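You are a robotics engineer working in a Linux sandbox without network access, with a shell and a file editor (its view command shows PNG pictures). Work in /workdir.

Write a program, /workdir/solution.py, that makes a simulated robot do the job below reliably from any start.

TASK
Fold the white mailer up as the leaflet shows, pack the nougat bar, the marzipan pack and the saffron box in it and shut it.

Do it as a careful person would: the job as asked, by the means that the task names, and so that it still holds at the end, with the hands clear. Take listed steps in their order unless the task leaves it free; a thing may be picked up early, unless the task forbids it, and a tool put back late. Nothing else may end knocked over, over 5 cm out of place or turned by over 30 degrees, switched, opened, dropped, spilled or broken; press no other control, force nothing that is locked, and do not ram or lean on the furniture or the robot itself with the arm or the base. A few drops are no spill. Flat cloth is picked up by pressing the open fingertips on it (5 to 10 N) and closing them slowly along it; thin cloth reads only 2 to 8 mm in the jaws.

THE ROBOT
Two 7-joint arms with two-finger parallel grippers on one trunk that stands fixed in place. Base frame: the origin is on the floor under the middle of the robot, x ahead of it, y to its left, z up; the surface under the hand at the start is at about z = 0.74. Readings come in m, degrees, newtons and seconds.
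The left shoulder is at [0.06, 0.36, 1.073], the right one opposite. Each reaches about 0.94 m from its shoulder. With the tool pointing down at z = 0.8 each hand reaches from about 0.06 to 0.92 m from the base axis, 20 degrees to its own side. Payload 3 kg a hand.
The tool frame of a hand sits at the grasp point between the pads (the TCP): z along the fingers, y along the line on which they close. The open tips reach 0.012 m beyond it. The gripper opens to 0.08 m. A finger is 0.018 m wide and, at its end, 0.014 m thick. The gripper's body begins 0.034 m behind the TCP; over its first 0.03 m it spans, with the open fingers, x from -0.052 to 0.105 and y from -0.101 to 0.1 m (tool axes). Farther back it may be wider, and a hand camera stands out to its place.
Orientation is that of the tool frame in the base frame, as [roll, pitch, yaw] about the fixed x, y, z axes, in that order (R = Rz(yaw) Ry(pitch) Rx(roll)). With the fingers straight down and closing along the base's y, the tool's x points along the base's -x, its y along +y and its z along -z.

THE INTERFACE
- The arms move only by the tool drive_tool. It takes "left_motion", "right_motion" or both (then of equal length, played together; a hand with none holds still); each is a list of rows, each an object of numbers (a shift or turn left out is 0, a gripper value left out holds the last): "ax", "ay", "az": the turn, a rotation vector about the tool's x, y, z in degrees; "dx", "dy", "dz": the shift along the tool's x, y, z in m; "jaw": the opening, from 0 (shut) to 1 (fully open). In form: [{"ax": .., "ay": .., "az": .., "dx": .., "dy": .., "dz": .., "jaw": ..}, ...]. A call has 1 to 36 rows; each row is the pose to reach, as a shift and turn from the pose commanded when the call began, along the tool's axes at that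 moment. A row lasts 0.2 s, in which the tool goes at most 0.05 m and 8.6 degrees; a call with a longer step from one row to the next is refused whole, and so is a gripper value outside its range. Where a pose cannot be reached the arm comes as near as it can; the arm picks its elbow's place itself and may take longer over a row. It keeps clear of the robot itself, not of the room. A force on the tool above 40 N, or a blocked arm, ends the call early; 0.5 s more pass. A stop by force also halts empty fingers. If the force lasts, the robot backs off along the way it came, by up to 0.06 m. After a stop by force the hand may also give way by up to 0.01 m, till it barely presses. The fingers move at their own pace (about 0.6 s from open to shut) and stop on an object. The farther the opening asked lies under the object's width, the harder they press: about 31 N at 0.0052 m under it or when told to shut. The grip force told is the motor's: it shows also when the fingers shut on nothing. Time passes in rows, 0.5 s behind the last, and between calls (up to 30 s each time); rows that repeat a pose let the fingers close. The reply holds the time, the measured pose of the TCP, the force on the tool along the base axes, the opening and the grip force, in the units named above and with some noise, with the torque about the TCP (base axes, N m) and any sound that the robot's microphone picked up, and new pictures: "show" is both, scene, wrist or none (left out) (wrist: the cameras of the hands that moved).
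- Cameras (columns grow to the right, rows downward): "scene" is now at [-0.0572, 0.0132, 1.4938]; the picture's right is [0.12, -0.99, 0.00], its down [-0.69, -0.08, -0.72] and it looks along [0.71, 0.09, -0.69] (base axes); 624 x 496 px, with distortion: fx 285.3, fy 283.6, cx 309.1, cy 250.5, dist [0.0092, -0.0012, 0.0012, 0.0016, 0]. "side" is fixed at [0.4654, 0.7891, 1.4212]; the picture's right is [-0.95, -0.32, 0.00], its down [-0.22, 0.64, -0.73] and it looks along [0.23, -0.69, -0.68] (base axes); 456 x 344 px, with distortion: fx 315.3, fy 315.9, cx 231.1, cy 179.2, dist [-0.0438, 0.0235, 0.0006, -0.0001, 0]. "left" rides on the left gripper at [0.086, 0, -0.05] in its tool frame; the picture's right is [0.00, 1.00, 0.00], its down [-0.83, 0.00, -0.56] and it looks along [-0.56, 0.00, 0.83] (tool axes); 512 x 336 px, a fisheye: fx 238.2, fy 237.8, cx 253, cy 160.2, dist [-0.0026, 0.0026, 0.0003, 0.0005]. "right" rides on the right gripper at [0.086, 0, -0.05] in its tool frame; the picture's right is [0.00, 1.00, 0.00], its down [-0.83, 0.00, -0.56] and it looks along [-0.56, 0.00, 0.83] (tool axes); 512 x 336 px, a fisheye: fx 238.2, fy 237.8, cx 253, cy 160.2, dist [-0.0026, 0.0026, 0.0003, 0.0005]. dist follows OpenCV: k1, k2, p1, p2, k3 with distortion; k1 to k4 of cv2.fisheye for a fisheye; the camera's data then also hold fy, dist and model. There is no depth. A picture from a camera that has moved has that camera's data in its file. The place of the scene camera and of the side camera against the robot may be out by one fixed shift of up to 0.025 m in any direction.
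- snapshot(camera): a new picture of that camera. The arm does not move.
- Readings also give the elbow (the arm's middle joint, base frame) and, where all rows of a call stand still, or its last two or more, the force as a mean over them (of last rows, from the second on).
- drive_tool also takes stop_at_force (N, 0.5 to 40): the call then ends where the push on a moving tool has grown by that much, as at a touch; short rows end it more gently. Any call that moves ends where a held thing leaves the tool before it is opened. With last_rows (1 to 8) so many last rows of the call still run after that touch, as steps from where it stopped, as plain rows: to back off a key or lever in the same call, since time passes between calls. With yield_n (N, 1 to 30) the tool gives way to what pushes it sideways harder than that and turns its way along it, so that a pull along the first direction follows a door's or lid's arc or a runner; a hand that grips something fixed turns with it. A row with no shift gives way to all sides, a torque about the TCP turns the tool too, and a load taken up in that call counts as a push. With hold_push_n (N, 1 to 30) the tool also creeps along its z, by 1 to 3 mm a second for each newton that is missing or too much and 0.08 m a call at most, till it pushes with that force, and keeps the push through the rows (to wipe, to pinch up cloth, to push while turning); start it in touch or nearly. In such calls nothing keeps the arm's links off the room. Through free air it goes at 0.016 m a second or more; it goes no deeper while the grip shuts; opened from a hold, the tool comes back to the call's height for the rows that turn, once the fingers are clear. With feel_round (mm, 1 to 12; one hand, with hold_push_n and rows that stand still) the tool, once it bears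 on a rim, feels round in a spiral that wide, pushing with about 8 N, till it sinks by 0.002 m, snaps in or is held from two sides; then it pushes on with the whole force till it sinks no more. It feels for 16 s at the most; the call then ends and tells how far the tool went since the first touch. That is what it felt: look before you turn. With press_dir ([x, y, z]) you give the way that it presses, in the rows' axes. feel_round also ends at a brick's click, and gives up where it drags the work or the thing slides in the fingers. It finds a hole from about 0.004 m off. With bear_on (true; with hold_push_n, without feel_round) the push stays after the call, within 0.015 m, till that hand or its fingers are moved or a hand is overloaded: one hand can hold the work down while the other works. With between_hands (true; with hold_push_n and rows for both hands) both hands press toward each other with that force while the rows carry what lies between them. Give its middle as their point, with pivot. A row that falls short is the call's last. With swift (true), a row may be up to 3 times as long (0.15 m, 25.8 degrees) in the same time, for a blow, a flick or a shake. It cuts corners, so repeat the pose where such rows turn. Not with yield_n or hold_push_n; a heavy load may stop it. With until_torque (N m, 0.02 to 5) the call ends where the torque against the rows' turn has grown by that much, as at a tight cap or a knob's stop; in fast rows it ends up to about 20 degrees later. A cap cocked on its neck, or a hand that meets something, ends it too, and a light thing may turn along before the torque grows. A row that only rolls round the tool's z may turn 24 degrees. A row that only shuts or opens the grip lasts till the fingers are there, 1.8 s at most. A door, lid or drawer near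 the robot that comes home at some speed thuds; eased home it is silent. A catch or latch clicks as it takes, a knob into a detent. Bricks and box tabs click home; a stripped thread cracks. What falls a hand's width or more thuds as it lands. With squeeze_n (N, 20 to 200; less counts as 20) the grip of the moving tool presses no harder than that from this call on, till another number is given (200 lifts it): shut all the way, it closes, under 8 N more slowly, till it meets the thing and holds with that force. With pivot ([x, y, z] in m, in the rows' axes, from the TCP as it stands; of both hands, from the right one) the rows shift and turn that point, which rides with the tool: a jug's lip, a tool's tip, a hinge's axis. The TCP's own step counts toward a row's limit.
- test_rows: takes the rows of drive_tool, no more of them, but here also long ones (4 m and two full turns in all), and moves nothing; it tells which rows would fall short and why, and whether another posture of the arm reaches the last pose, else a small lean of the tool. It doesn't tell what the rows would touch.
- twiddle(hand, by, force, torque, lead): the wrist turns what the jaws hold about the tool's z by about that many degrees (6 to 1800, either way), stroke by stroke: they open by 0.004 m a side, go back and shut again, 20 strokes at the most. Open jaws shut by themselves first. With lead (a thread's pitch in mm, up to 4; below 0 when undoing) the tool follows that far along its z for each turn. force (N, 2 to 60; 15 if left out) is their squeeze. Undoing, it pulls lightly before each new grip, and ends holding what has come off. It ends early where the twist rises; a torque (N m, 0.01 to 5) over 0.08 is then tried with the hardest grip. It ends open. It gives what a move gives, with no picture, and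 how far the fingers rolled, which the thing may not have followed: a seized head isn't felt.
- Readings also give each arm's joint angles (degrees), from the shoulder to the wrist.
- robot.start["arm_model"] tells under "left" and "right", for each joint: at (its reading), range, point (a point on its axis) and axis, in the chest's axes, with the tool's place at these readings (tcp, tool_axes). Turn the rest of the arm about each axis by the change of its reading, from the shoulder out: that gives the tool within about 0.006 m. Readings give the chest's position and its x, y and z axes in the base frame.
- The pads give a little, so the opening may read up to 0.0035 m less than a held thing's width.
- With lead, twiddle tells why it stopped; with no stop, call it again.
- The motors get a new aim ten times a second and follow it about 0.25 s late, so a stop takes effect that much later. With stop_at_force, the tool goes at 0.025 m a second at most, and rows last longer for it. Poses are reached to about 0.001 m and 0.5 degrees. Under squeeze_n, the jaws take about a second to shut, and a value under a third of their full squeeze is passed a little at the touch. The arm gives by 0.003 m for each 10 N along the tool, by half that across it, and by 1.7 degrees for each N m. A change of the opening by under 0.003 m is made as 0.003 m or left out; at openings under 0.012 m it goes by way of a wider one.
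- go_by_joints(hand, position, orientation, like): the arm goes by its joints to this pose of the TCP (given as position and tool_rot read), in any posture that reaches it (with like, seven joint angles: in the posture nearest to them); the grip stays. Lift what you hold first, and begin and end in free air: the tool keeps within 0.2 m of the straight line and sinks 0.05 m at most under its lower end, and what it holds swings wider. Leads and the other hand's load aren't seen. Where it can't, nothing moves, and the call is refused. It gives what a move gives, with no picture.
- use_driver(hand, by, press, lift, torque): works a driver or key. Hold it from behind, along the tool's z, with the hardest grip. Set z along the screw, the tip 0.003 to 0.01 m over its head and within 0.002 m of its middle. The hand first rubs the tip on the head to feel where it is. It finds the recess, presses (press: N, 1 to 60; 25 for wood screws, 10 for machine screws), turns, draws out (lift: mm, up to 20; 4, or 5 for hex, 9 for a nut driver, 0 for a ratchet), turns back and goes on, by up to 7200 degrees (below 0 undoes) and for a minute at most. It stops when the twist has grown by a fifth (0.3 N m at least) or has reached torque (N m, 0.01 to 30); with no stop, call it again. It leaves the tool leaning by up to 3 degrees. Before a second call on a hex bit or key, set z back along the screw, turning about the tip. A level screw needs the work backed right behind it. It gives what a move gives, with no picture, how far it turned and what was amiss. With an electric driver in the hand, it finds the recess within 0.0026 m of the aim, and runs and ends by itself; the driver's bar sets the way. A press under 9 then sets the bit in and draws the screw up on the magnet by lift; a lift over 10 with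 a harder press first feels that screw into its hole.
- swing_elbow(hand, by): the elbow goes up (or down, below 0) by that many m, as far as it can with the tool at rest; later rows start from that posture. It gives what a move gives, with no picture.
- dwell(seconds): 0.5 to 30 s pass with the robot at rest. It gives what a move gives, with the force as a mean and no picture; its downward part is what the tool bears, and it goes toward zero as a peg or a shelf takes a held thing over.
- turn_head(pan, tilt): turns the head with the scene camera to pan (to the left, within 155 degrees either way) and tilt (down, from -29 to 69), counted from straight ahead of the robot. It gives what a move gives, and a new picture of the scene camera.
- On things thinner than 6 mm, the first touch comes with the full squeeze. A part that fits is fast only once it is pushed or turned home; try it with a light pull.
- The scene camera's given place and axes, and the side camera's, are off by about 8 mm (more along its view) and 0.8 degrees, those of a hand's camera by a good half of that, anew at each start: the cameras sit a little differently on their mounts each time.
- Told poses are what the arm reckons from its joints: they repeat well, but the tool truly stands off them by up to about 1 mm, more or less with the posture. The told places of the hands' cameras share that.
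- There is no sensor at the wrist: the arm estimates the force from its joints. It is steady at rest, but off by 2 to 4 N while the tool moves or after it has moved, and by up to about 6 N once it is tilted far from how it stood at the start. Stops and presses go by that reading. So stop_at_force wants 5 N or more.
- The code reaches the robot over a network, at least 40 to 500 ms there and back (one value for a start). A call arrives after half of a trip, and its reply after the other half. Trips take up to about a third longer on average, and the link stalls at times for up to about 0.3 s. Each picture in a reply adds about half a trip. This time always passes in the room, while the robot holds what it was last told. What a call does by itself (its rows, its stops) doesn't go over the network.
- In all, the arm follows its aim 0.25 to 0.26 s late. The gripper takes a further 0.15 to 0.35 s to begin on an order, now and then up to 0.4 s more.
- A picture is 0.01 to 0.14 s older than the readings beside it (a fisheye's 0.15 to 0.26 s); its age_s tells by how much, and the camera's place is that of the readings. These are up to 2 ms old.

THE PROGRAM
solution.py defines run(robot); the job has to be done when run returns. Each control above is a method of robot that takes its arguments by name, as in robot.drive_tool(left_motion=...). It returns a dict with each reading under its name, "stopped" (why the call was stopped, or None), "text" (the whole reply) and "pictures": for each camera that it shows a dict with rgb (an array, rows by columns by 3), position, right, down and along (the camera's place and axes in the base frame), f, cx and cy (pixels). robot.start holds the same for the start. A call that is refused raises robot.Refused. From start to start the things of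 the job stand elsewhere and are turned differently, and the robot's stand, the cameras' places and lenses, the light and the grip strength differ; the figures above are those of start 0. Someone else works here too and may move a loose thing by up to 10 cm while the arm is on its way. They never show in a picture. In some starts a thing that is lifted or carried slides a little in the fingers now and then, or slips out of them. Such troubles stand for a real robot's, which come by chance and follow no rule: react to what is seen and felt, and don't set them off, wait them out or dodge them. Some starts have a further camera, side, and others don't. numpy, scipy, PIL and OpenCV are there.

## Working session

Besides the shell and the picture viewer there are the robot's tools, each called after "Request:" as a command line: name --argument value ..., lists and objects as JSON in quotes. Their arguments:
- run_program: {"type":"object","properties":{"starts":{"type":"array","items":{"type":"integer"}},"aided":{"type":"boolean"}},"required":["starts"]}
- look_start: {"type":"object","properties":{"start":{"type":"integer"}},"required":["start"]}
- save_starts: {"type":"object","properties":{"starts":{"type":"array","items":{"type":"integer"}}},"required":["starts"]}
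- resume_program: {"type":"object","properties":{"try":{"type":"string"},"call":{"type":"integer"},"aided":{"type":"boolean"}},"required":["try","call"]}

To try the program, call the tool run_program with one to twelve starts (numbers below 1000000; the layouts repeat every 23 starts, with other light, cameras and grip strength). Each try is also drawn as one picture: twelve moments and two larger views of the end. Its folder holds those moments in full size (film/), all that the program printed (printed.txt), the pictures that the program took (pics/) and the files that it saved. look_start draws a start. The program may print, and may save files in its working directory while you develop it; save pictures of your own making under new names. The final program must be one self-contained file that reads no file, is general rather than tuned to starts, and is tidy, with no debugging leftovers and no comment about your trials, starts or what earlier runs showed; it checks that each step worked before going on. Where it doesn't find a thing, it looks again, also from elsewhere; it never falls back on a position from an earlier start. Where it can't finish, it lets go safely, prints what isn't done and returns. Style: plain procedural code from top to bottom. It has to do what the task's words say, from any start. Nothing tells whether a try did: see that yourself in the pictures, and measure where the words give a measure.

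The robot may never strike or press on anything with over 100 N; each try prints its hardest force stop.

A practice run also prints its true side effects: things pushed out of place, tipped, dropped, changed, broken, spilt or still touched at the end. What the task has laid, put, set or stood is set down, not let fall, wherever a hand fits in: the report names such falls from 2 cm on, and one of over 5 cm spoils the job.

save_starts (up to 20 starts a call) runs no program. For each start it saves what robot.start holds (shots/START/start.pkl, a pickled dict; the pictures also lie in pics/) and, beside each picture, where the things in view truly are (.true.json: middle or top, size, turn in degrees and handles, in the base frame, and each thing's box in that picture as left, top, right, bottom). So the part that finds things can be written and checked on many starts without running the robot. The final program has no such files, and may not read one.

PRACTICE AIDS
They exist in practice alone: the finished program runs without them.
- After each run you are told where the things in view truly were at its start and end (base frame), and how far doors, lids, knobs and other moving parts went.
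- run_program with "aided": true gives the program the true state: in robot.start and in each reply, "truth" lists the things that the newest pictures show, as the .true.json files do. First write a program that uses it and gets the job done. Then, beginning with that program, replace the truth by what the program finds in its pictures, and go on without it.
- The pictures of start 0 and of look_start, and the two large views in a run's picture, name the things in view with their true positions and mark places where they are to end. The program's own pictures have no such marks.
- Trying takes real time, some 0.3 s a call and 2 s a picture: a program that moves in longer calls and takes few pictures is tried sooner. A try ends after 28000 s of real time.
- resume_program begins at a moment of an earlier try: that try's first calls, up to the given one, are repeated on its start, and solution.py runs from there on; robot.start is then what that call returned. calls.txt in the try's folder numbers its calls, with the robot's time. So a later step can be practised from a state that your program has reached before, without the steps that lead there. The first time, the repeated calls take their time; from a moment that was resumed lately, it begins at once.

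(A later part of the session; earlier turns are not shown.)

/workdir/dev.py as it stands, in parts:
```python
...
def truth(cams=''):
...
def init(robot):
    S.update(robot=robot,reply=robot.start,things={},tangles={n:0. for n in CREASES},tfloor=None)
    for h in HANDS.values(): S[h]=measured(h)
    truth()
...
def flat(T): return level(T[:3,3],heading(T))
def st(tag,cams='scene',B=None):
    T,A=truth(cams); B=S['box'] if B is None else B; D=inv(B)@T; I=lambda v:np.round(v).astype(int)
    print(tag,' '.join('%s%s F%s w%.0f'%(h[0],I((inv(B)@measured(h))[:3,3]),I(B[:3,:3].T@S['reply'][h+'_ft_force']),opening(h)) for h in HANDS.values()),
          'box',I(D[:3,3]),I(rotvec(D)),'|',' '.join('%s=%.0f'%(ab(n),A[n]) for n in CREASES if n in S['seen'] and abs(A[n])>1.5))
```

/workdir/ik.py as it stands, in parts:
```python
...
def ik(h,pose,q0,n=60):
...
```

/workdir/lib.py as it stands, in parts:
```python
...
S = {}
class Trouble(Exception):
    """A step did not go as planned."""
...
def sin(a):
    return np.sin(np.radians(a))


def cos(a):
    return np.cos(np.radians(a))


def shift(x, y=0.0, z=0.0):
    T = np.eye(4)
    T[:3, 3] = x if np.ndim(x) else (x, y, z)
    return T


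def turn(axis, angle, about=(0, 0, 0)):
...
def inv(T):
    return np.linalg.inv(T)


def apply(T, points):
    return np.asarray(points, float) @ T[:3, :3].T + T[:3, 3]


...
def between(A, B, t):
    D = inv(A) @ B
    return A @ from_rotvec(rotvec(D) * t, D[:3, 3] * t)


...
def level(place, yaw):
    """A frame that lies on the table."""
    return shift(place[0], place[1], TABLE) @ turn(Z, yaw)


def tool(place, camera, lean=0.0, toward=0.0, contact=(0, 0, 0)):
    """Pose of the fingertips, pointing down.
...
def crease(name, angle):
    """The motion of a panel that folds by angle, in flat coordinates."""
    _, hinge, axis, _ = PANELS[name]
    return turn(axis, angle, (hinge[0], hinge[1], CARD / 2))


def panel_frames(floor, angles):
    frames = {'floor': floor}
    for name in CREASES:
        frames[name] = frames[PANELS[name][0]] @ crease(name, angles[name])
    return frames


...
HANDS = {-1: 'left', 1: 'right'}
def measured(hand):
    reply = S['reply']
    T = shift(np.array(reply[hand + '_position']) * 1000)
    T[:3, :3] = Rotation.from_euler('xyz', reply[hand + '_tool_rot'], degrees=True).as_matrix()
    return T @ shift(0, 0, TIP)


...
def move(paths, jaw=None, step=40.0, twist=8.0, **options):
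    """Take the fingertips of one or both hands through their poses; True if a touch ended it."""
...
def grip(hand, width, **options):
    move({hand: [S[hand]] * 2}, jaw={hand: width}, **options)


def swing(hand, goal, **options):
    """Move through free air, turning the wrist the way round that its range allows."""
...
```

View /workdir/runs/043_start2/film.png

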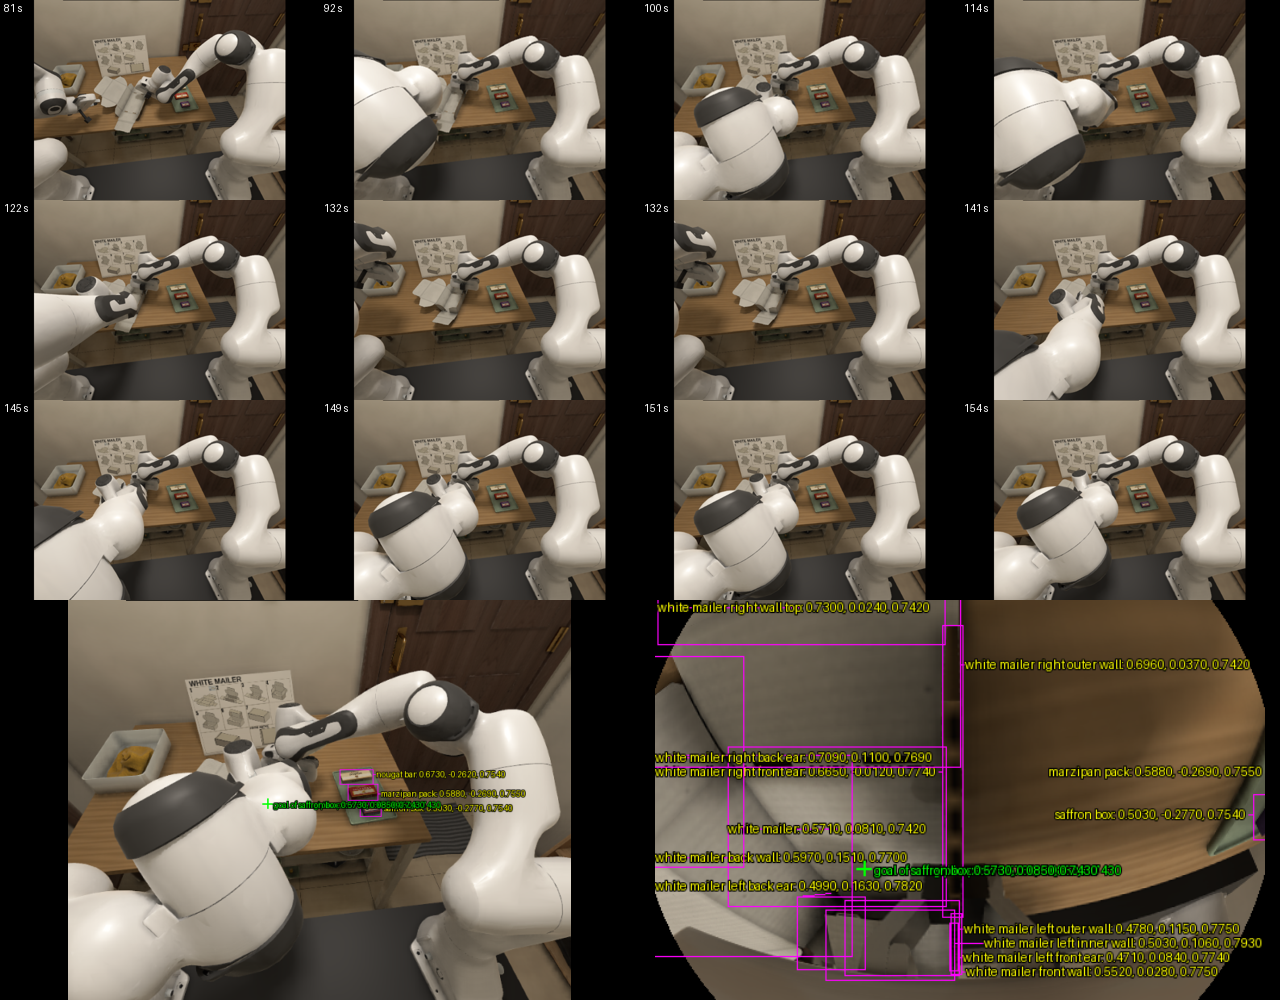

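```bash
cd /workdir && cat ik.py lay.py mont.py rect.py top.py; ls runs/043_start2/film runs/043_start2/pics | head -60; cat runs/038_start2/printed.txt
```

```text
import pickle,numpy as np
from scipy.spatial.transform import Rotation as Rot
from scipy.optimize import least_squares
ST=pickle.load(open('/workdir/shots/2/start.pkl','rb')); M=ST['arm_model']; C=np.array([0,0,1.073])
def rod(a,t):
    K=np.array([[0,-a[2],a[1]],[a[2],0,-a[0]],[-a[1],a[0],0]]); return np.eye(3)+np.sin(t)*K+(1-np.cos(t))*K@K
def fk(h,q,pts=False):
    m=M[h]; R=np.eye(3); t=np.zeros(3); P=[];A=[]
    for i in range(7):
        p=np.array(m['point'][i]); a=np.array(m['axis'][i]); a=a/np.linalg.norm(a)
        P.append(R@p+t+C); A.append(R@a)
        r=rod(a,np.radians(q[i]-m['at'][i])); t=t+R@(p-r@p); R=R@r
    out=R@np.array(m['tcp'])+t+C, R@np.array(m['tool_axes']).T
    return out+(np.array(P),np.array(A)) if pts else out
def ik(h,pose,q0,n=60):
    lo,hi=np.array(M[h]['range']).T; q=np.array(q0,float); mid=(lo+hi)/2; half=(hi-lo)/2
    for it in range(n):
        p,R,P,A=fk(h,q,True)
        e=np.r_[pose[0]-p,0.2*Rot.from_matrix(pose[1]@R.T).as_rotvec()]
        J=np.vstack([np.cross(A,p-P).T,0.2*A.T])
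        x=(q-mid)/half; g=-0.5*x**9; g[2]-=0.1*x[2]
        Ji=J.T@np.linalg.inv(J@J.T+1e-4*np.eye(6))
        d=Ji@e+((np.eye(7)-Ji@J)@g if it<n-8 else 0)
        d*=min(1,0.3/np.abs(d).max()); q=np.clip(q+np.degrees(d),lo,hi)
    return q,np.linalg.norm(e)*1000
def chain(h,poses,q0=None,show=True):
    from base import lerp,nsteps
    q=np.array(q0 if q0 is not None else M[h]['at'],float); a=fk(h,q); worst=0
    for b in poses:
        n=nsteps(a,b,0.08,15)
        for i in range(n): q,e=ik(h,lerp(a,b,(i+1)/n),q,20 if i<n-1 else 40)
        a=b; worst=max(worst,e)
        if show: print(h,np.round(q).astype(int),'err %.1f'%e,'elbow',np.round(fk(h,q,True)[2][3],2),'wrist',np.round(fk(h,q,True)[2][4],2))
    return q,worst
import json,glob,numpy as np
def layout(s):
    T={}
    for f in glob.glob(f'/workdir/shots/{s}/pics/*.true.json'):
        for t in json.load(open(f))['things']: T[t['name']]=t
    return T
if __name__=='__main__':
  for s in range(23):
    T=layout(s); m=T['white mailer']; g=T.get('goods tray') or dict(T.get('marzipan pack') or dict(centre=[9,9,9],yaw=0),size=[0.17,0.27])
    y=np.radians(m['yaw']); R=np.array([[np.cos(y),-np.sin(y)],[np.sin(y),np.cos(y)]]); c=np.array(m['centre'][:2])
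    y=np.radians(g['yaw']); G=np.array([[np.cos(y),-np.sin(y)],[np.sin(y),np.cos(y)]]); gc=np.array(g['centre'][:2])
    d=[]
    for u in(-50,50):
        p=c+R@[u/1000,-0.1235]; q=np.abs(G.T@(p-gc))-np.array(g['size'][:2])/2; d.append(np.linalg.norm(np.maximum(q,0))*1000)
    print(s,c,m['yaw'],'FW edge',np.round(c+R@[0,-0.1235],2),'tray',gc,g['yaw'],'gap',np.round(d),[n for n in T if 'mailer' not in n and n not in('goods tray','nougat bar','saffron box','marzipan pack')])
import sys,cv2,numpy as np
# mont.py out cols scale rot files...
out,cols,sc,rot=sys.argv[1],int(sys.argv[2]),float(sys.argv[3]),int(sys.argv[4])
ims=[]
for f in sys.argv[5:]:
    i=cv2.imread(f)
    if rot and ('left' in f.split('/')[-1] or 'right' in f.split('/')[-1]): i=i[::-1,::-1]
    i=cv2.resize(i,None,fx=sc,fy=sc,interpolation=cv2.INTER_CUBIC if sc>1 else cv2.INTER_AREA)
    cv2.putText(i,f.split('/')[-1][:-4],(4,14),0,0.5,(0,255,255),1)
    ims.append(i)
h=max(i.shape[0] for i in ims); w=max(i.shape[1] for i in ims)
rows=(len(ims)+cols-1)//cols
M=np.zeros((rows*h,cols*w,3),np.uint8)
for k,i in enumerate(ims): M[k//cols*h:k//cols*h+i.shape[0],k%cols*w:k%cols*w+i.shape[1]]=i
cv2.imwrite(out,M)
import json,cv2,numpy as np
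def load(f):
    c=json.load(open(f[:-4]+'.json')); c['rgb']=cv2.imread(f)[:,:,::-1].copy(); return c
def project(c,P):
    P=np.asarray(P,float)-np.array(c['position'])
    x=P@np.array(c['right']);y=P@np.array(c['down']);z=P@np.array(c['along'])
    k=c.get('dist',[0]*5)
    if c.get('model')=='fisheye':
        r=np.hypot(x,y)+1e-12;t=np.arctan2(r,z);td=t*(1+k[0]*t**2+k[1]*t**4+k[2]*t**6+k[3]*t**8)
        a,b=x/r*td,y/r*td
    else:
        x=x/z;y=y/z;r2=x*x+y*y;g=1+k[0]*r2+k[1]*r2**2+k[4]*r2**3
        a=x*g+2*k[2]*x*y+k[3]*(r2+2*x*x);b=y*g+k[2]*(r2+2*y*y)+2*k[3]*x*y
    return np.stack([c['cx']+c['f']*a,c['cy']+c.get('fy',c['f'])*b],-1)
def rectify(c,o,yaw,us,vs,z):
    U,V=np.meshgrid(us,vs);y=np.radians(yaw)
    P=np.stack([o[0]+U*np.cos(y)-V*np.sin(y),o[1]+U*np.sin(y)+V*np.cos(y),U*0+z],-1)
    q=project(c,P).astype(np.float32)
    return cv2.remap(c['rgb'],q[...,0],q[...,1],cv2.INTER_CUBIC)
if __name__=='__main__':
    c=load('runs/003_start0/pics/010_left.png')
    us=np.arange(-0.26,0.26,0.0003);vs=np.arange(0.31,-0.15,-0.0003)
    im=rectify(c,(0.637,0.217),-8.7,us,vs,0.743)[:,:,::-1].copy()
    for u in np.arange(-0.25,0.26,0.05):
        x=int(round((u+0.26)/0.0003));cv2.line(im,(x,0),(x,2000),(255,0,0),1);cv2.putText(im,'%.2f'%u,(x+2,14),0,0.5,(255,255,255))
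    for v in np.arange(-0.1,0.31,0.05):
        x=int(round((0.31-v)/0.0003));cv2.line(im,(0,x),(2000,x),(255,0,0),1);cv2.putText(im,'%.2f'%v,(2,x-2),0,0.5,(255,255,255))
    cv2.imwrite('m.png',im)
from rect import *
ims=[]
for s in range(23):
    c=load(f'shots/{s}/pics/000_scene.png')
    us=np.arange(-0.9,0.7,0.005);vs=np.arange(1.25,0.15,-0.005)
    im=rectify(c,(0,0),-90,us,vs,0.74)[:,:,::-1].copy()
    for y in np.arange(-0.6,0.81,0.2):
        x=int(round((-y+0.9)/0.005));cv2.line(im,(x,0),(x,2000),(255,0,0) if abs(y)>.01 else (0,0,255),1)
    for v in np.arange(0.2,1.21,0.2):
        x=int(round((1.25-v)/0.005));cv2.line(im,(0,x),(2000,x),(255,0,0) if abs(v-.4)>.01 else (0,0,255),1)
    cv2.putText(im,str(s),(4,14),0,0.5,(0,255,255))
    ims.append(im)
ims.append(ims[0]*0)
cv2.imwrite('m.png',np.vstack([np.hstack(ims[i*4:i*4+4]) for i in range(6)]))
runs/043_start2/film:
00_81s.png
01_92s.png
02_100s.png
03_114s.png
04_122s.png
05_132s.png
06_132s.png
07_141s.png
08_145s.png
09_149s.png
10_151s.png
11_154s.png

runs/043_start2/pics:
158_scene.json
158_scene.png
161_scene.json
161_scene.png
162_right.json
162_right.png
164_scene.json
164_scene.png
165_right.json
165_right.png
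166_scene.json
166_scene.png
171_left.json
171_left.png
172_scene.json
172_scene.png
174_left.json
174_left.png
175_scene.json
175_scene.png
177_left.json
177_left.png
178_scene.json
178_scene.png
180_left.json
180_left.png
181_scene.json
181_scene.png
183_left.json
183_left.png
184_scene.json
184_scene.png
186_left.json
186_left.png
187_scene.json
187_scene.png
189_left.json
189_left.png
190_scene.json
190_scene.png
top l[ 40 174   8] F[ 0  5 10] w0 r[ 38 -52 109] F[ 0 -9  5] w62 box [-1 13 31] [-32   0   0] | FW=11 BW=32
rest l[ 40 173   8] F[-1  3 11] w0 r[  40 -101   60] F[-1  0 -1] w80 box [-1  5  7] [-7  0  0] | BW=7
under False l[ 40 174   8] F[ 0  4 10] w0 r[ 40 -71  30] F[0 0 0] w80 box [-1  5  9] [-8  0  0] | BW=8
up l[ 40 174   8] F[ 0  4 10] w0 r[ 40 -71  89] F[-1  0 -2] w80 box [-1  8 25] [-20   0   0] | BW=16 L=4
pinched l[ 40 173   8] F[ 0  4 10] w0 r[ 40 -70  89] F[-2  0 -1] w3 box [-1 11 36] [-29   0   0] | FW=10 BW=22 L=7
[[  1.    0.   -0.   41.2]
 [  0.   -0.    1.  -97.3]
 [  0.   -1.   -0.    0.8]
 [  0.    0.    0.    1. ]]
free l[-160  170  250] F[ 0 -1 -2] w0 r[ 40 -71  90] F[0 0 0] w3 box [-2 10 37] [-29   0   0] | FW=10 BW=22
[[  1.    0.   -0.   41.5]
 [  0.   -0.    1.  -97.1]
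 [  0.   -1.   -0.    0.5]
 [  0.    0.    0.    1. ]]
down l[-160  170  250] F[ 1 -1 -2] w0 r[ 41 -80  35] F[0 0 1] w3 box [-1  1  0] [0 0 0] | FW=52 BW=10
Traceback (most recent call last):
  File "solution.py", line 251, in run
    move({h:[P(a) for a in range(60,126,5)]}); st('fold',h+' scene')
    ~~~~^^^^^^^^^^^^^^^^^^^^^^^^^^^^^^^^^^^^^
  File "solution.py", line 164, in move
    raise Trouble(short[0] if short else reply['stopped'])
<run_path>.Trouble: right hand out of reach, approached as far as the arm can: row 14 (row 14: the arm is stretched; short by 0.004 m and 4.0 degrees)
```

```bash
cd /workdir
cat > steps.py <<'E'

# ---------------------------------------------------------------- steps

def legs(a, b, step):
    a, b = np.array(a, float), np.array(b, float)
    count = int(np.abs(b - a).max() // step) + 1
    return [a + (b - a) * (i + 1) / count for i in range(count)]


def wall_hold(angle=90, roll=0, lift=0, box=None):
    """Pose of the hand that pinches the front wall; the box may be rolled onto a side crease."""
    box = S['box'] if box is None else box
    return (box @ shift(0, 0, lift) @ turn(Y, roll, (np.sign(roll) * 98.2, 0, 0)) @ crease('front', angle) @ S['pinch'])


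def scoop(side):
    hand, holder, box = HANDS[side], HANDS[-side], S['box']
    u, camera = 40 * side, 90 - 90 * side

    def edge(v, z, lean=2.9, width=60, depth=0):
        return S['box'] @ tool((u, v, z), camera, lean, -90, (0, side * width / 2, -depth))

    def lid(z, aside=0):
        return S['box'] @ tool((u - side * aside, 170, z), 90 + 90 * side, 30, 90 + 90 * side)

    def arc(angle, push=7.5):
        r = 180 - push - 2 * (angle / 37) ** 2
        return edge(56.5 - r * cos(angle), r * sin(angle))

    swing(holder, lid(150, 80), jaw={holder: 0})
    swing(hand, edge(-133, 120), jaw={hand: 60})
    S['box'] = flat(truth(hand)[0])
    move({hand: edge(-133, 10), holder: lid(40)})
    move({hand: edge(-133, -0.3)}, step=4)
    move({hand: edge(-121.5, -0.3)}, step=3)
    move({holder: lid(14)})
    move({holder: lid(0.5), hand: edge(-121.5, -2.5)}, step=3)
    move({hand: edge(-116, -2.5)}, step=1.5)
    move({hand: [arc(a) for a in np.r_[np.arange(-0.3, 10, 0.7), np.arange(11, 39, 1.3)]]})
    move({hand: [arc(38, -12), edge(-150, 90)]})
    move({hand: edge(-135, 40, 30, 80)}, jaw={hand: 80})
    move({hand: edge(-135, 9.5, 30, 80)}, step=10)
    move({hand: edge(-106, 9.5, 30, 80)}, stop_at_force=6)
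    move({hand: edge(-86, 102, 50, 0, 20)}, step=8)
    grip(hand, 0, squeeze_n=40)
    move({holder: [lid(60), lid(250, 200)]})
    held = inv(panel_frames(*truth(hand + ' scene'))['front']) @ measured(hand)
    S['pinch'] = tool((held[0, 3], held[1, 3], 1.5), camera, 90, -90)


def carry(hand, goal):
    start = S['box']
    local = inv(start) @ S[hand]
    move({hand: [shift(0, 0, 30) @ between(start, goal, t) @ local for t in np.linspace(0, 1, 6)]}, step=30)
    S['box'] = goal


def fold_front(hand):
    move({hand: wall_hold(55, lift=15)}, step=15)
    move({hand: wall_hold(55, lift=-1)}, step=5)
    move({hand: [wall_hold(a, lift=-1) for a in list(range(60, 126, 5)) + list(range(120, 84, -5))]})


def press_front():
    box = S['box']

    def lid(z):
        return box @ tool((40, 160, z), 90, 15, 90)

    def pad(angle):
        return box @ tool(apply(crease('front', angle), (40, -111.5, 0)) - Z, 0, contact=(0, 17, 0))

    swing('left', lid(120), jaw={'left': 0})
    move({'left': lid(25)})
    move({'left': lid(1)}, step=4)
    grip('right', 34)
    move({'right': [pad(a) for a in range(80, 131, 5)]}, step=8)
    move({'right': [pad(a) for a in (140, 145, 150, 154)]}, step=2)
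    move({'right': [pad(a) for a in (140, 130, 120, 110, 100)] + [shift(0, 0, 35) @ pad(85)]}, step=8)
    move({'left': lid(100)})


def take_front(side):
    """Pinch the front wall near one end and seat the box on the table by touch."""
    hand = HANDS[side]
    floor, angles = truth(hand + ' scene')
    wall = panel_frames(floor, angles)['front']
    S['pinch'] = shift(68 * side, -98.5, 1.5) @ turn(Z, 15 * side) @ tool((0, 0, 0), 90 - 90 * side, 90, -90)
    move({hand: wall @ shift(0, -40, 0) @ S['pinch']}, jaw={hand: 34})
    move({hand: wall @ S['pinch']}, step=10)
    grip(hand, 0, squeeze_n=40)
    S['box'] = flat(floor)
    move({hand: wall_hold(85, lift=6)})
    if not move({hand: wall_hold(85, lift=-12)}, stop_at_force=6):
        raise Trouble('no table under the box')
    sunk = (wall_hold(85)[2, 3] - measured(hand)[2, 3])
    print('sunk', sunk)
    S['pinch'] = shift(0, sunk, 0) @ S['pinch']
    move({hand: wall_hold(85)})


def fold_back():
    box = S['box']
    wing = shift(-105, 193, 1.5) @ tool((0, 0, 0), -135, 90, 135)

    def under(out, z):
        return box @ tool((-105 - 0.707 * out, 191.5 + 0.707 * out, z), -135, 30, 135, (0, 40, 0))

    def held(pitch, back, lid):
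        return box @ turn(X, pitch, (0, -56.5, 1.5)) @ crease('back', back) @ crease('lid', lid) @ wing

    swing('left', under(55, 90), jaw={'left': 80})
    move({'left': under(55, 25), 'right': wall_hold(85, 10)})
    move({'left': [under(55, 11), under(22, 11)]}, step=6)
    move({'right': wall_hold(85, lift=-1)}, twist=4)
    stages = [(22, 18, 3), (0, 60, -10), (0, 105, -55), (0, 135, -88), (0, 70, -43)]
    move({'left': held(*stages[0])}, step=10, twist=4)
    grip('left', 0, squeeze_n=40); st('wing', 'left scene')
    print(np.round(inv(wing) @ inv(panel_frames(*truth('scene'))['wing', -1]) @ measured('left'), 2)[:3, 3])
    for a, b in zip(stages, stages[1:]):
        move({'left': [held(*k) for k in legs(a, b, 5)]}, step=15, twist=5); st(str(b), 'scene left')
    grip('left', 30)
    move({'left': S['left'] @ shift(0, 0, -70)})
    move({'left': S['left'] @ shift(0, 0, -60)}, jaw={'left': 0})


def slide(hand, goal):
    start = S['box']
    move({hand: [wall_hold(88, lift=2, box=between(start, goal, t)) for t in np.linspace(0, 1, 8)]}, step=25, twist=6)
    S['box'] = goal
    move({hand: wall_hold(lift=-1)})


def beside(side, out, v, z, camera, lean):
    """A pose at one side of the box; camera is 0 outward and 90 toward the front."""
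    azimuth = 90 - 90 * side - side * camera
    return S['box'] @ tool((side * out, v, z), azimuth, lean, azimuth)


def fold_ears(side):
    hand = HANDS[side]

    def go(points, **options):
        move({hand: [beside(side, *point) for point in points]}, **options)

    swing(hand, beside(side, 220, 94, 170, 0, 33), jaw={hand: 0})
    move({hand: beside(side, 146, 94, 22, 0, 33) @ shift(0, 0, -50)})
    go([(146, 94, 22, 0, 33)], step=10)
    go([(142, 52, 22, 0, 33), (128, 34, 24, 15, 30), (112, 20, 28, 55, 15), (90, 14, 28, 90, 0), (72, 31, 28, 90, 0),
        (70, 44, 28, 90, 0)], step=8, twist=6); st('back ear', hand + ' scene')
    go([(75, 20, 28, 90, 0), (75, 15, 90, 90, 0)], step=10)
    go([(140, -40, 110, 50, 10), (135, -80, 90, 0, 20)])
    go([(135, -80, 34, 0, 20)], step=10)
    go([(133, -45, 34, 0, 20), (112, -28, 34, 0, 20), (88, -22, 34, 0, 20), (68, -26, 34, 0, 20)], step=8)
    go([(70, -18, 34, 0, 20), (70, -15, 90, 0, 20)], step=10)
    go([(200, 0, 170, 0, 20), (380, 0, 250, 45, 10)])


def prebend(side):
    angles = list(range(5, 61, 5)) + list(range(55, -1, -5))
    move({HANDS[-side]: [wall_hold(90, side * a) for a in angles] + [wall_hold(lift=-1)]})
E
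cat > mk <<'E'
#!/bin/sh
cd /workdir; cat lib.py dev.py steps.py ${1:-t.py} > solution.py; python -c "import ast;ast.parse(open('solution.py').read())"
E
cat > t.py <<'E'
def run(robot):
    init(robot); S['box']=flat(S['tfloor'])
    scoop(1); st('scooped')
    carry('right',level((570,80),-20)); fold_front('right'); st('folded')
    press_front(); st('pressed','right scene')
    take_front(1); st('taken','right scene')
    fold_back(); st('back','left scene')
    slide('right',level((540,130),-90)); st('slid','right scene')
    fold_ears(-1); st('ears','left scene')
    prebend(-1); st('prebent','left scene right')
    print(repr(np.round(inv(panel_frames(*truth('scene'))['front'])@measured('right'),3)),repr(S['pinch']))
E
./mk
```

```text
(no output)
```

Request:
run_program --starts '[2]' --aided true

```text
start 2: the program crashed; ended at 42 s after 25 calls; force stops 0; side effects: parcel front is still touched; picture: runs/046_start2/film.png
truly, at the start (base frame, m): white mailer middle [0.589, 0.194, 0.741], turned -89.0 degrees; nougat bar middle [0.673, -0.262, 0.754], turned -85.0 degrees; white mailer inside top [0.593, 0.194, 0.743], turned -89.0 degrees; marzipan pack middle [0.588, -0.269, 0.755], turned -85.0 degrees; saffron box middle [0.503, -0.277, 0.754], turned -85.0 degrees; goods tray middle [0.588, -0.269, 0.746], turned -85.0 degrees; white mailer front wall middle [0.5, 0.192, 0.741], turned to 0.0 degrees (shut 90.0, open 0.0); white mailer right outer wall middle [0.592, 0.062, 0.741], turned to -0.0 degrees (shut 90.0, open 0.0); white mailer right front ear middle [0.503, 0.072, 0.741], turned to -0.0 degrees (shut 90.0, open 0.0); white mailer back wall middle [0.68, 0.196, 0.741], turned to -0.0 degrees (shut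 90.0, open 0.0); white mailer right wall top middle [0.593, 0.026, 0.741], turned to 0.0 degrees (shut 90.0, open 0.0); white mailer right back ear middle [0.681, 0.076, 0.741], turned to 0.0 degrees (shut 90.0, open 0.0); white mailer left outer wall middle [0.587, 0.326, 0.741], turned to -0.0 degrees (shut 90.0, open 0.0); white mailer left front ear middle [0.498, 0.313, 0.741], turned to -0.0 degrees (shut 90.0, open 0.0); white mailer right inner wall middle [0.594, -0.011, 0.741], turned to 0.0 degrees (shut 90.0, open 0.0); white mailer left back ear middle [0.676, 0.316, 0.741], turned to 0.0 degrees (shut 90.0, open 0.0)
truly, at the end (base frame, m): white mailer middle [0.571, 0.084, 0.741], turned -20.0 degrees; nougat bar middle [0.673, -0.262, 0.754], turned -85.0 degrees; white mailer inside top [0.572, 0.088, 0.743], turned -20.0 degrees; marzipan pack middle [0.588, -0.269, 0.755], turned -85.0 degrees; saffron box middle [0.503, -0.277, 0.754], turned -85.0 degrees; white mailer front wall middle [0.546, 0.018, 0.772], turned to 64.9 degrees (shut 90.0, open 0.0); white mailer right front ear middle [0.659, -0.023, 0.771], turned to -0.0 degrees (shut 90.0, open 0.0); white mailer right outer wall middle [0.694, 0.039, 0.742], turned to 0.0 degrees (shut 90.0, open 0.0); white mailer right wall top middle [0.729, 0.026, 0.742], turned to -0.0 degrees (shut 90.0, open 0.0); white mailer left front ear middle [0.434, 0.06, 0.771], turned to -0.0 degrees (shut 90.0, open 0.0); white mailer back wall middle [0.602, 0.169, 0.747], turned to 9.2 degrees (shut 90.0, open 0.0); white mailer right inner wall middle [0.763, 0.014, 0.742], turned to 0.0 degrees (shut 90.0, open 0.0); white mailer right back ear middle [0.714, 0.126, 0.747], turned to 0.0 degrees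 (shut 90.0, open 0.0); white mailer left outer wall middle [0.447, 0.13, 0.742], turned to 0.0 degrees (shut 90.0, open 0.0); white mailer left wall top middle [0.412, 0.143, 0.742], turned to -0.0 degrees (shut 90.0, open 0.0); white mailer left back ear middle [0.488, 0.209, 0.747], turned to 0.0 degrees (shut 90.0, open 0.0)
truly, parts that move: white mailer front wall turns from 90 (shut) to 0 (open) degrees: 0 at the start, 0 to 64.9 on the way, 64.9 at the end; white mailer right outer wall turns from 90 (shut) to 0 (open) degrees: -0 at the start, -0 to -0 on the way, 0 at the end; white mailer right front ear turns from 90 (shut) to 0 (open) degrees: -0 at the start, -0 to -0 on the way, -0 at the end; white mailer back wall turns from 90 (shut) to 0 (open) degrees: -0 at the start, -0 to 31.9 on the way, 9.2 at the end; white mailer right wall top turns from 90 (shut) to 0 (open) degrees: 0 at the start, 0 to 0 on the way, -0 at the end; white mailer right back ear turns from 90 (shut) to 0 (open) degrees: 0 at the start, 0 to 0 on the way, 0 at the end; white mailer left outer wall turns from 90 (shut) to 0 (open) degrees: -0 at the start, -0.1 to -0 on the way, 0 at the end; white mailer left front ear turns from 90 (shut) to 0 (open) degrees: -0 at the start, -0 to -0 on the way, -0 at the end
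scooped l[-161  170  250] F[2 0 0] w0 r[ 40 -71  90] F[ 0  0 -1] w3 box [-1 10 36] [-29   0   0] | FW=10 BW=22
Traceback (most recent call last):
  File "solution.py", line 391, in run
    carry('right',level((570,80),-20)); fold_front('right'); st('folded')
                                        ~~~~~~~~~~^^^^^^^^^
  File "solution.py", line 287, in fold_front
    move({hand: [wall_hold(a, lift=-1) for a in list(range(60, 126, 5)) + list(range(120, 84, -5))]})
    ~~~~^^^^^^^^^^^^^^^^^^^^^^^^^^^^^^^^^^^^^^^^^^^^^^^^^^^^^^^^^^^^^^^^^^^^^^^^^^^^^^^^^^^^^^^^^^^^^
  File "solution.py", line 164, in move
    raise Trouble(short[0] if short else reply['stopped'])
<run_path>.Trouble: right hand out of reach, approached as far as the arm can: row 3 (row 3: joint 5, 6 at its end (1 is at the shoulder); short by 0.004 m and 3.0 degrees)
```

```bash
cd /workdir && ls runs | tail -3 && cut -c1-200 runs/046_start2/calls.txt | tail -8; cut -c1-200 runs/039_start2/calls.txt | sed -n 30,44p; cat runs/039_start2/solution.py | sed -n '/^def run/,$p'; python -c "
import ik;print(ik.M['right']['range'],ik.M['left']['range'],ik.M['right']['at'])"
```

```text
044_start2
045_start2
046_start2
18 34.9 s drive_tool
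19 34.9 s snapshot
20 35.0 s snapshot
21 35.0 s snapshot
22 38.0 s drive_tool
23 39.6 s drive_tool
24 41.0 s drive_tool
25 42.2 s drive_tool
30 35.4 s snapshot
31 36.5 s drive_tool
32 37.9 s drive_tool
33 37.9 s snapshot
34 38.0 s snapshot
35 41.8 s drive_tool
36 44.8 s drive_tool
37 45.7 s drive_tool
38 48.3 s drive_tool
39 48.3 s snapshot
40 48.4 s snapshot
41 51.5 s drive_tool
42 51.5 s snapshot
43 51.6 s snapshot
44 54.2 s drive_tool
def run(robot):
    init(robot); S['box']=B0=level((590,194),-89); h,g='right','left'
    GA=tool((41.5,-97.1,1.5),0,90,-90); GB=shift(-105,193,1.5)@tool((0,0,0),-135,90,135)
    B=S['box']=level((570,80),-20)
    def P(a,z=-1,B=B): return B@shift(0,0,z)@crease('front',a)@GA
    move({h:P(75,6,B0),g:tool((450,420,1050),90)},step=20,twist=6); move({h:P(75,6)},step=20,twist=6); move({h:P(75)},step=4)
    move({h:[P(a) for a in range(80,126,5)]}); st('fold',h+' scene')
    move({h:[P(a) for a in range(120,64,-5)]}); st('back',h+' scene')
    def FR(hh,e,F,b,L):
        A={n:0 for n in CREASES}; A.update(front=F,back=b,lid=L); return panel_frames(B@shift(0,0,hh)@turn(X,e,(0,-56.5,1.5)),A)
    move({h:[FR(40,0,60,0,0)['front']@GA,FR(70,28,54,0,0)['front']@GA]},step=15,twist=5); st('air',h+' scene side left')
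    G=FR(70,28,54,6,-2)['wing',-1]@GB
    swing(g,G@shift(0,0,-70),jaw={g:80}); st('pre',g)
    move({g:G},step=15); st('around',g); grip(g,0,squeeze_n=40); st('pinched','left scene')
    def go(*ks):
        Fs=[FR(*k) for k in ks]; move({h:[F['front']@GA for F in Fs],g:[F['wing',-1]@GB for F in Fs]},step=15,twist=5)
    def lin(a,b,n): return [np.array(a)+(np.array(b)-np.array(a))*(i+1)/n for i in range(n)]
    K=[(70,28,54,6,-2),(30,14,60,70,-20),(0,0,64,110,-55),(0,0,64,135,-75),(0,0,64,145,-85),(0,0,64,152,-90),(0,0,64,85,-43)]
    for a,b in zip(K,K[1:]):
        go(*lin(a,b,int(abs(a[3]-b[3])/5)+1)); st(str(b),'scene side left')
[[-164.0, 164.0], [-99.0, 99.0], [-164.0, 164.0], [6.0, 174.0], [-164.0, 164.0], [-33.0, 179.0], [-209.0, 119.0]] [[-164.0, 164.0], [-99.0, 99.0], [-164.0, 164.0], [6.0, 174.0], [-164.0, 164.0], [-33.0, 179.0], [-209.0, 119.0]] [5.99, -19.24, 4.76, 143.91, 1.94, 55.29, 9.45]
```

View /workdir/runs/046_start2/film.png

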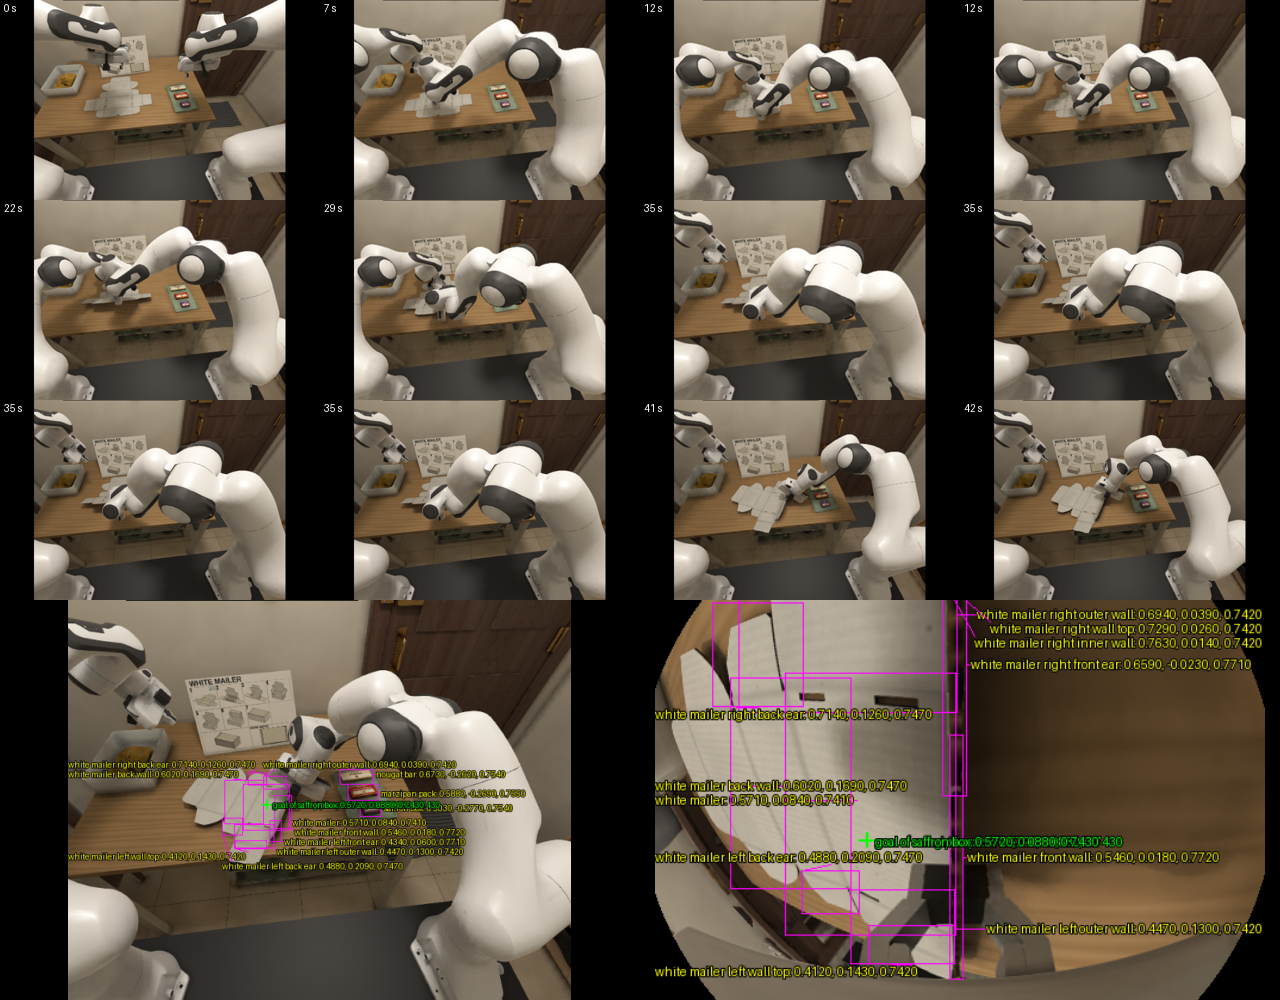

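```bash
cd /workdir && python - <<'E'
s=open('steps.py').read()
a=s.index('def carry'); b=s.index('def press_front')
s=s[:a]+'''def raise_front(hand):
    move({hand: wall_hold(55, lift=15)}, step=15)
    move({hand: wall_hold(55, lift=-1)}, step=5)
    move({hand: [wall_hold(a, lift=-1) for a in range(60, 91, 5)]})


def fold_front(hand):
    move({hand: [wall_hold(a, lift=-1) for a in list(range(95, 126, 5)) + list(range(120, 84, -5))]})


'''+s[b:]
open('steps.py','w').write(s)
t=open('t.py').read()
t=t.replace("carry('right',level((570,80),-20)); fold_front","raise_front('right'); slide('right',level((570,80),-20)); fold_front")
open('t.py','w').write(t)
E
./mk
```

```text
(no output)
```

Request:
run_program --starts '[2]' --aided true

```text
start 2: the program crashed; ended at 136 s after 93 calls; force stops 0; side effects: parcel front is still touched; picture: runs/047_start2/film.png
truly, at the start (base frame, m): white mailer middle [0.589, 0.194, 0.741], turned -89.0 degrees; nougat bar middle [0.673, -0.262, 0.754], turned -85.0 degrees; white mailer inside top [0.593, 0.194, 0.743], turned -89.0 degrees; marzipan pack middle [0.588, -0.269, 0.755], turned -85.0 degrees; saffron box middle [0.503, -0.277, 0.754], turned -85.0 degrees; goods tray middle [0.588, -0.269, 0.746], turned -85.0 degrees; white mailer front wall middle [0.5, 0.192, 0.741], turned to 0.0 degrees (shut 90.0, open 0.0); white mailer right outer wall middle [0.592, 0.062, 0.741], turned to -0.0 degrees (shut 90.0, open 0.0); white mailer right front ear middle [0.503, 0.072, 0.741], turned to -0.0 degrees (shut 90.0, open 0.0); white mailer back wall middle [0.68, 0.196, 0.741], turned to -0.0 degrees (shut 90.0, open 0.0); white mailer right wall top middle [0.593, 0.026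, 0.741], turned to 0.0 degrees (shut 90.0, open 0.0); white mailer right back ear middle [0.681, 0.076, 0.741], turned to 0.0 degrees (shut 90.0, open 0.0); white mailer left outer wall middle [0.587, 0.326, 0.741], turned to -0.0 degrees (shut 90.0, open 0.0); white mailer left front ear middle [0.498, 0.313, 0.741], turned to -0.0 degrees (shut 90.0, open 0.0); white mailer right inner wall middle [0.594, -0.011, 0.741], turned to 0.0 degrees (shut 90.0, open 0.0); white mailer left back ear middle [0.676, 0.316, 0.741], turned to 0.0 degrees (shut 90.0, open 0.0)
truly, at the end (base frame, m): white mailer middle [0.541, 0.179, 0.822], turned -90.0 degrees; nougat bar middle [0.673, -0.262, 0.754], turned -85.0 degrees; white mailer inside top [0.545, 0.18, 0.823], turned -90.0 degrees; marzipan pack middle [0.588, -0.269, 0.755], turned -85.0 degrees; saffron box middle [0.503, -0.277, 0.754], turned -85.0 degrees; white mailer right front ear middle [0.483, 0.13, 0.936], turned to -0.9 degrees (shut 90.0, open 0.0); white mailer front wall middle [0.484, 0.205, 0.843], turned to 89.6 degrees (shut 90.0, open 0.0); white mailer right outer wall middle [0.54, 0.097, 0.925], turned to 0.0 degrees (shut 90.0, open 0.0); white mailer right wall top middle [0.54, 0.074, 0.954], turned to 1.0 degrees (shut 90.0, open 0.0); white mailer right back ear middle [0.617, 0.123, 0.931], turned to 0.6 degrees (shut 90.0, open 0.0); white mailer right inner wall middle [0.54, 0.052, 0.983], turned to 0.3 degrees (shut 90.0, open 0.0); white mailer back wall middle [0.619, 0.199, 0.838], turned to 50.4 degrees (shut 90.0, open 0.0); white mailer left front ear middle [0.51, 0.265, 0.766], turned to 86.0 degrees (shut 90.0, open 0.0); white mailer left outer wall middle [0.541,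 0.274, 0.743], turned to 48.5 degrees (shut 90.0, open 0.0); white mailer right lid wing middle [0.694, 0.157, 0.949], turned to 0.1 degrees (shut 90.0, open 0.0); white mailer left back ear middle [0.602, 0.276, 0.761], turned to 58.4 degrees (shut 90.0, open 0.0)
truly, parts that move: white mailer front wall turns from 90 (shut) to 0 (open) degrees: 0 at the start, 0 to 142.9 on the way, 89.6 at the end; white mailer right outer wall turns from 90 (shut) to 0 (open) degrees: -0 at the start, -0 to 2.6 on the way, 0 at the end; white mailer right front ear turns from 90 (shut) to 0 (open) degrees: -0 at the start, -12.3 to -0 on the way, -0.9 at the end; white mailer back wall turns from 90 (shut) to 0 (open) degrees: -0 at the start, -0 to 128.2 on the way, 50.4 at the end; white mailer right wall top turns from 90 (shut) to 0 (open) degrees: 0 at the start, 0 to 2.2 on the way, 1 at the end; white mailer right back ear turns from 90 (shut) to 0 (open) degrees: 0 at the start, 0 to 1.4 on the way, 0.6 at the end; white mailer left outer wall turns from 90 (shut) to 0 (open) degrees: -0 at the start, -0 to 48.5 on the way, 48.5 at the end; white mailer left front ear turns from 90 (shut) to 0 (open) degrees: -0 at the start, -12.3 to 160.5 on the way, 86 at the end
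scooped l[-160  170  250] F[-1  0  0] w0 r[ 40 -71  90] F[0 0 0] w3 box [-2 11 37] [-29   0   0] | FW=10 BW=22
folded l[ 80 325 250] F[0 1 1] w0 r[ 40 -60  42] F[0 1 2] w3 box [1 1 0] [0 0 0] | FW=84 BW=9
pressed l[ 40 161 100] F[ 0 -1 -1] w0 r[ 40 -46  90] F[ 0 -1 -1] w34 box [3 9 6] [-6  0  0] | FW=79 BW=6
sunk -0.10387310355110912
taken l[ 37 151 100] F[0 2 0] w0 r[ 68 -60  43] F[0 0 0] w3 box [0 1 0] [0 0 0] | FW=85 BW=6
wing l[-105  150  134] F[ 1  0 -1] w3 r[ 68 -60  44] F[ 0 -1  4] w3 box [ 1 -3 23] [24  0  0] | FW=109 BW=15 L=4
[ 2.3 -0.   0.7]
(0, 60, -10) l[-107  139  113] F[-5  7  2] w3 r[ 70 -62  43] F[ 2 -4  4] w3 box [ 2 -4  5] [5 0 1] | FW=92 BW=42 L=4
(0, 105, -55) l[-107   87  121] F[-3  8  7] w3 r[ 71 -63  43] F[ 3 -6  3] w3 box [ 2 -7  0] [0 0 1] | FW=88 BW=92 L=-40
(0, 135, -88) l[-105   56  102] F[-1  4  7] w3 r[ 70 -62  44] F[ 3 -5  4] w3 box [ 2 -4  0] [0 0 1] | FW=87 BW=128 L=-82
(0, 70, -43) l[-105  141   95] F[0 1 2] w3 r[ 68 -60  43] F[ 1 -2  2] w3 box [1 0 0] [0 0 0] | FW=86 BW=68 L=-41
back l[-197  223  137] F[ 2  0 -1] w0 r[ 68 -60  43] F[-1 -3  3] w3 box [1 1 0] [0 0 0] | FW=85 BW=54
slid l[-234  -73  137] F[-1  1  0] w0 r[ 68 -57  44] F[ 0 -2  2] w3 box [-1  0  0] [0 0 0] | FW=90 BW=53
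back ear l[-69  42  29] F[-1 -8  4] w0 r[ 69 -53  43] F[-1  4  0] w7 box [16 21  0] [  0   0 -13] | FW=86 BW=79 lBE=102
ears l[-380   -1  250] F[2 1 0] w0 r[ 68 -56  43] F[ 0 -1  2] w3 box [0 0 0] [0 0 0] | FW=90 BW=51 lFE=82 lBE=54
Traceback (most recent call last):
  File "solution.py", line 394, in run
    prebend(-1); st('prebent','left scene right')
    ~~~~~~~^^^^
  File "solution.py", line 384, in prebend
    move({HANDS[-side]: [wall_hold(90, side * a) for a in angles] + [wall_hold(lift=-1)]})
    ~~~~^^^^^^^^^^^^^^^^^^^^^^^^^^^^^^^^^^^^^^^^^^^^^^^^^^^^^^^^^^^^^^^^^^^^^^^^^^^^^^^^^^
  File "solution.py", line 164, in move
    raise Trouble(short[0] if short else reply['stopped'])
<run_path>.Trouble: right hand out of reach, approached as far as the arm can: row 12 (row 12: the arm is stretched; short by 0.016 m and 5.0 degrees)
```

```bash
cd /workdir
cat >> dev.py <<'E'
import pickle
class Counter:
    def __init__(s,r): s.r=r; s.start=r.start; s.Refused=r.Refused
    def __getattr__(s,n):
        f=getattr(s.r,n)
        def g(*a,**k): S['calls']+=1; return f(*a,**k)
        return g
def begin(robot):
    S['calls']=0; init(Counter(robot))
def mark(name): pickle.dump({k:v for k,v in S.items() if k not in('robot','reply')},open('mark_%s.pkl'%name,'wb'))
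def restore(robot):
    S.update(pickle.loads(SAVED)); S.update(robot=Counter(robot),reply=robot.start)
E
cat > mk <<'E'
#!/usr/bin/env python3
import sys,glob,pickle,ast
a=sys.argv[1:]; s=''.join(open('/workdir/'+f).read() for f in('lib.py','dev.py','steps.py',a[0] if a else 't.py'))
if len(a)>2:
    f=glob.glob('/workdir/runs/%s*/**/mark_%s.pkl'%(a[1],a[2]),recursive=True)[0]; b=open(f,'rb').read()
    s+='\nSAVED=%r\n'%b; print(f.split('/')[3],'call',pickle.loads(b)['calls'])
ast.parse(s); open('/workdir/solution.py','w').write(s)
E
python - <<'E'
s=open('steps.py').read()
a=s.index("    go([(142, 52"); b=s.index("    go([(140, -40")
s=s[:a]+'''    for p in [(142, 56, 18, 0, 33), (131, 36, 15, 15, 30), (116, 25, 12, 55, 15), (104, 21, 12, 90, 0), (90, 23, 12, 90, 0), (80, 28, 12, 90, 0)]:
        go([p], step=8, twist=6); st('back ear', hand + ' scene')
    go([(100, 12, 14, 90, 0), (104, 5, 90, 90, 0)], step=10)
'''+s[b:]
s=s.replace("""; st('wing', 'left scene')
    print(np.round(inv(wing) @ inv(panel_frames(*truth('scene'))['wing', -1]) @ measured('left'), 2)[:3, 3])""","").replace("; st(str(b), 'scene left')","")
s=s.replace("    print('sunk', sunk)\n","").replace("""    grip(hand, 0, squeeze_n=40)
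    S['box'] = flat(floor)""","""    grip(hand, 0, squeeze_n=200)
    S['box'] = flat(floor)""")
open('steps.py','w').write(s)
E
cat > t.py <<'E'
def run(robot):
    begin(robot); S['box']=flat(S['tfloor'])
    scoop(1); raise_front('right'); slide('right',level((570,80),-20)); fold_front('right'); mark('folded')
    press_front(); st('pressed','right scene'); mark('pressed')
    take_front(1); st('taken','right scene'); print(S['reply']['right_finger_force']); mark('taken')
    fold_back(); move({'right':wall_hold(lift=-2)}); st('back','left scene'); mark('back')
    fold_ears(-1); st('ears','left scene'); move({'left':S['box']@tool((-60,300,260),90)}); mark('ears')
    prebend(-1); st('prebent','left scene right'); mark('prebent')
    slide('right',level((540,130),-90)); st('slid','right scene'); mark('slid')
E
./mk
```

```text
(no output)
```

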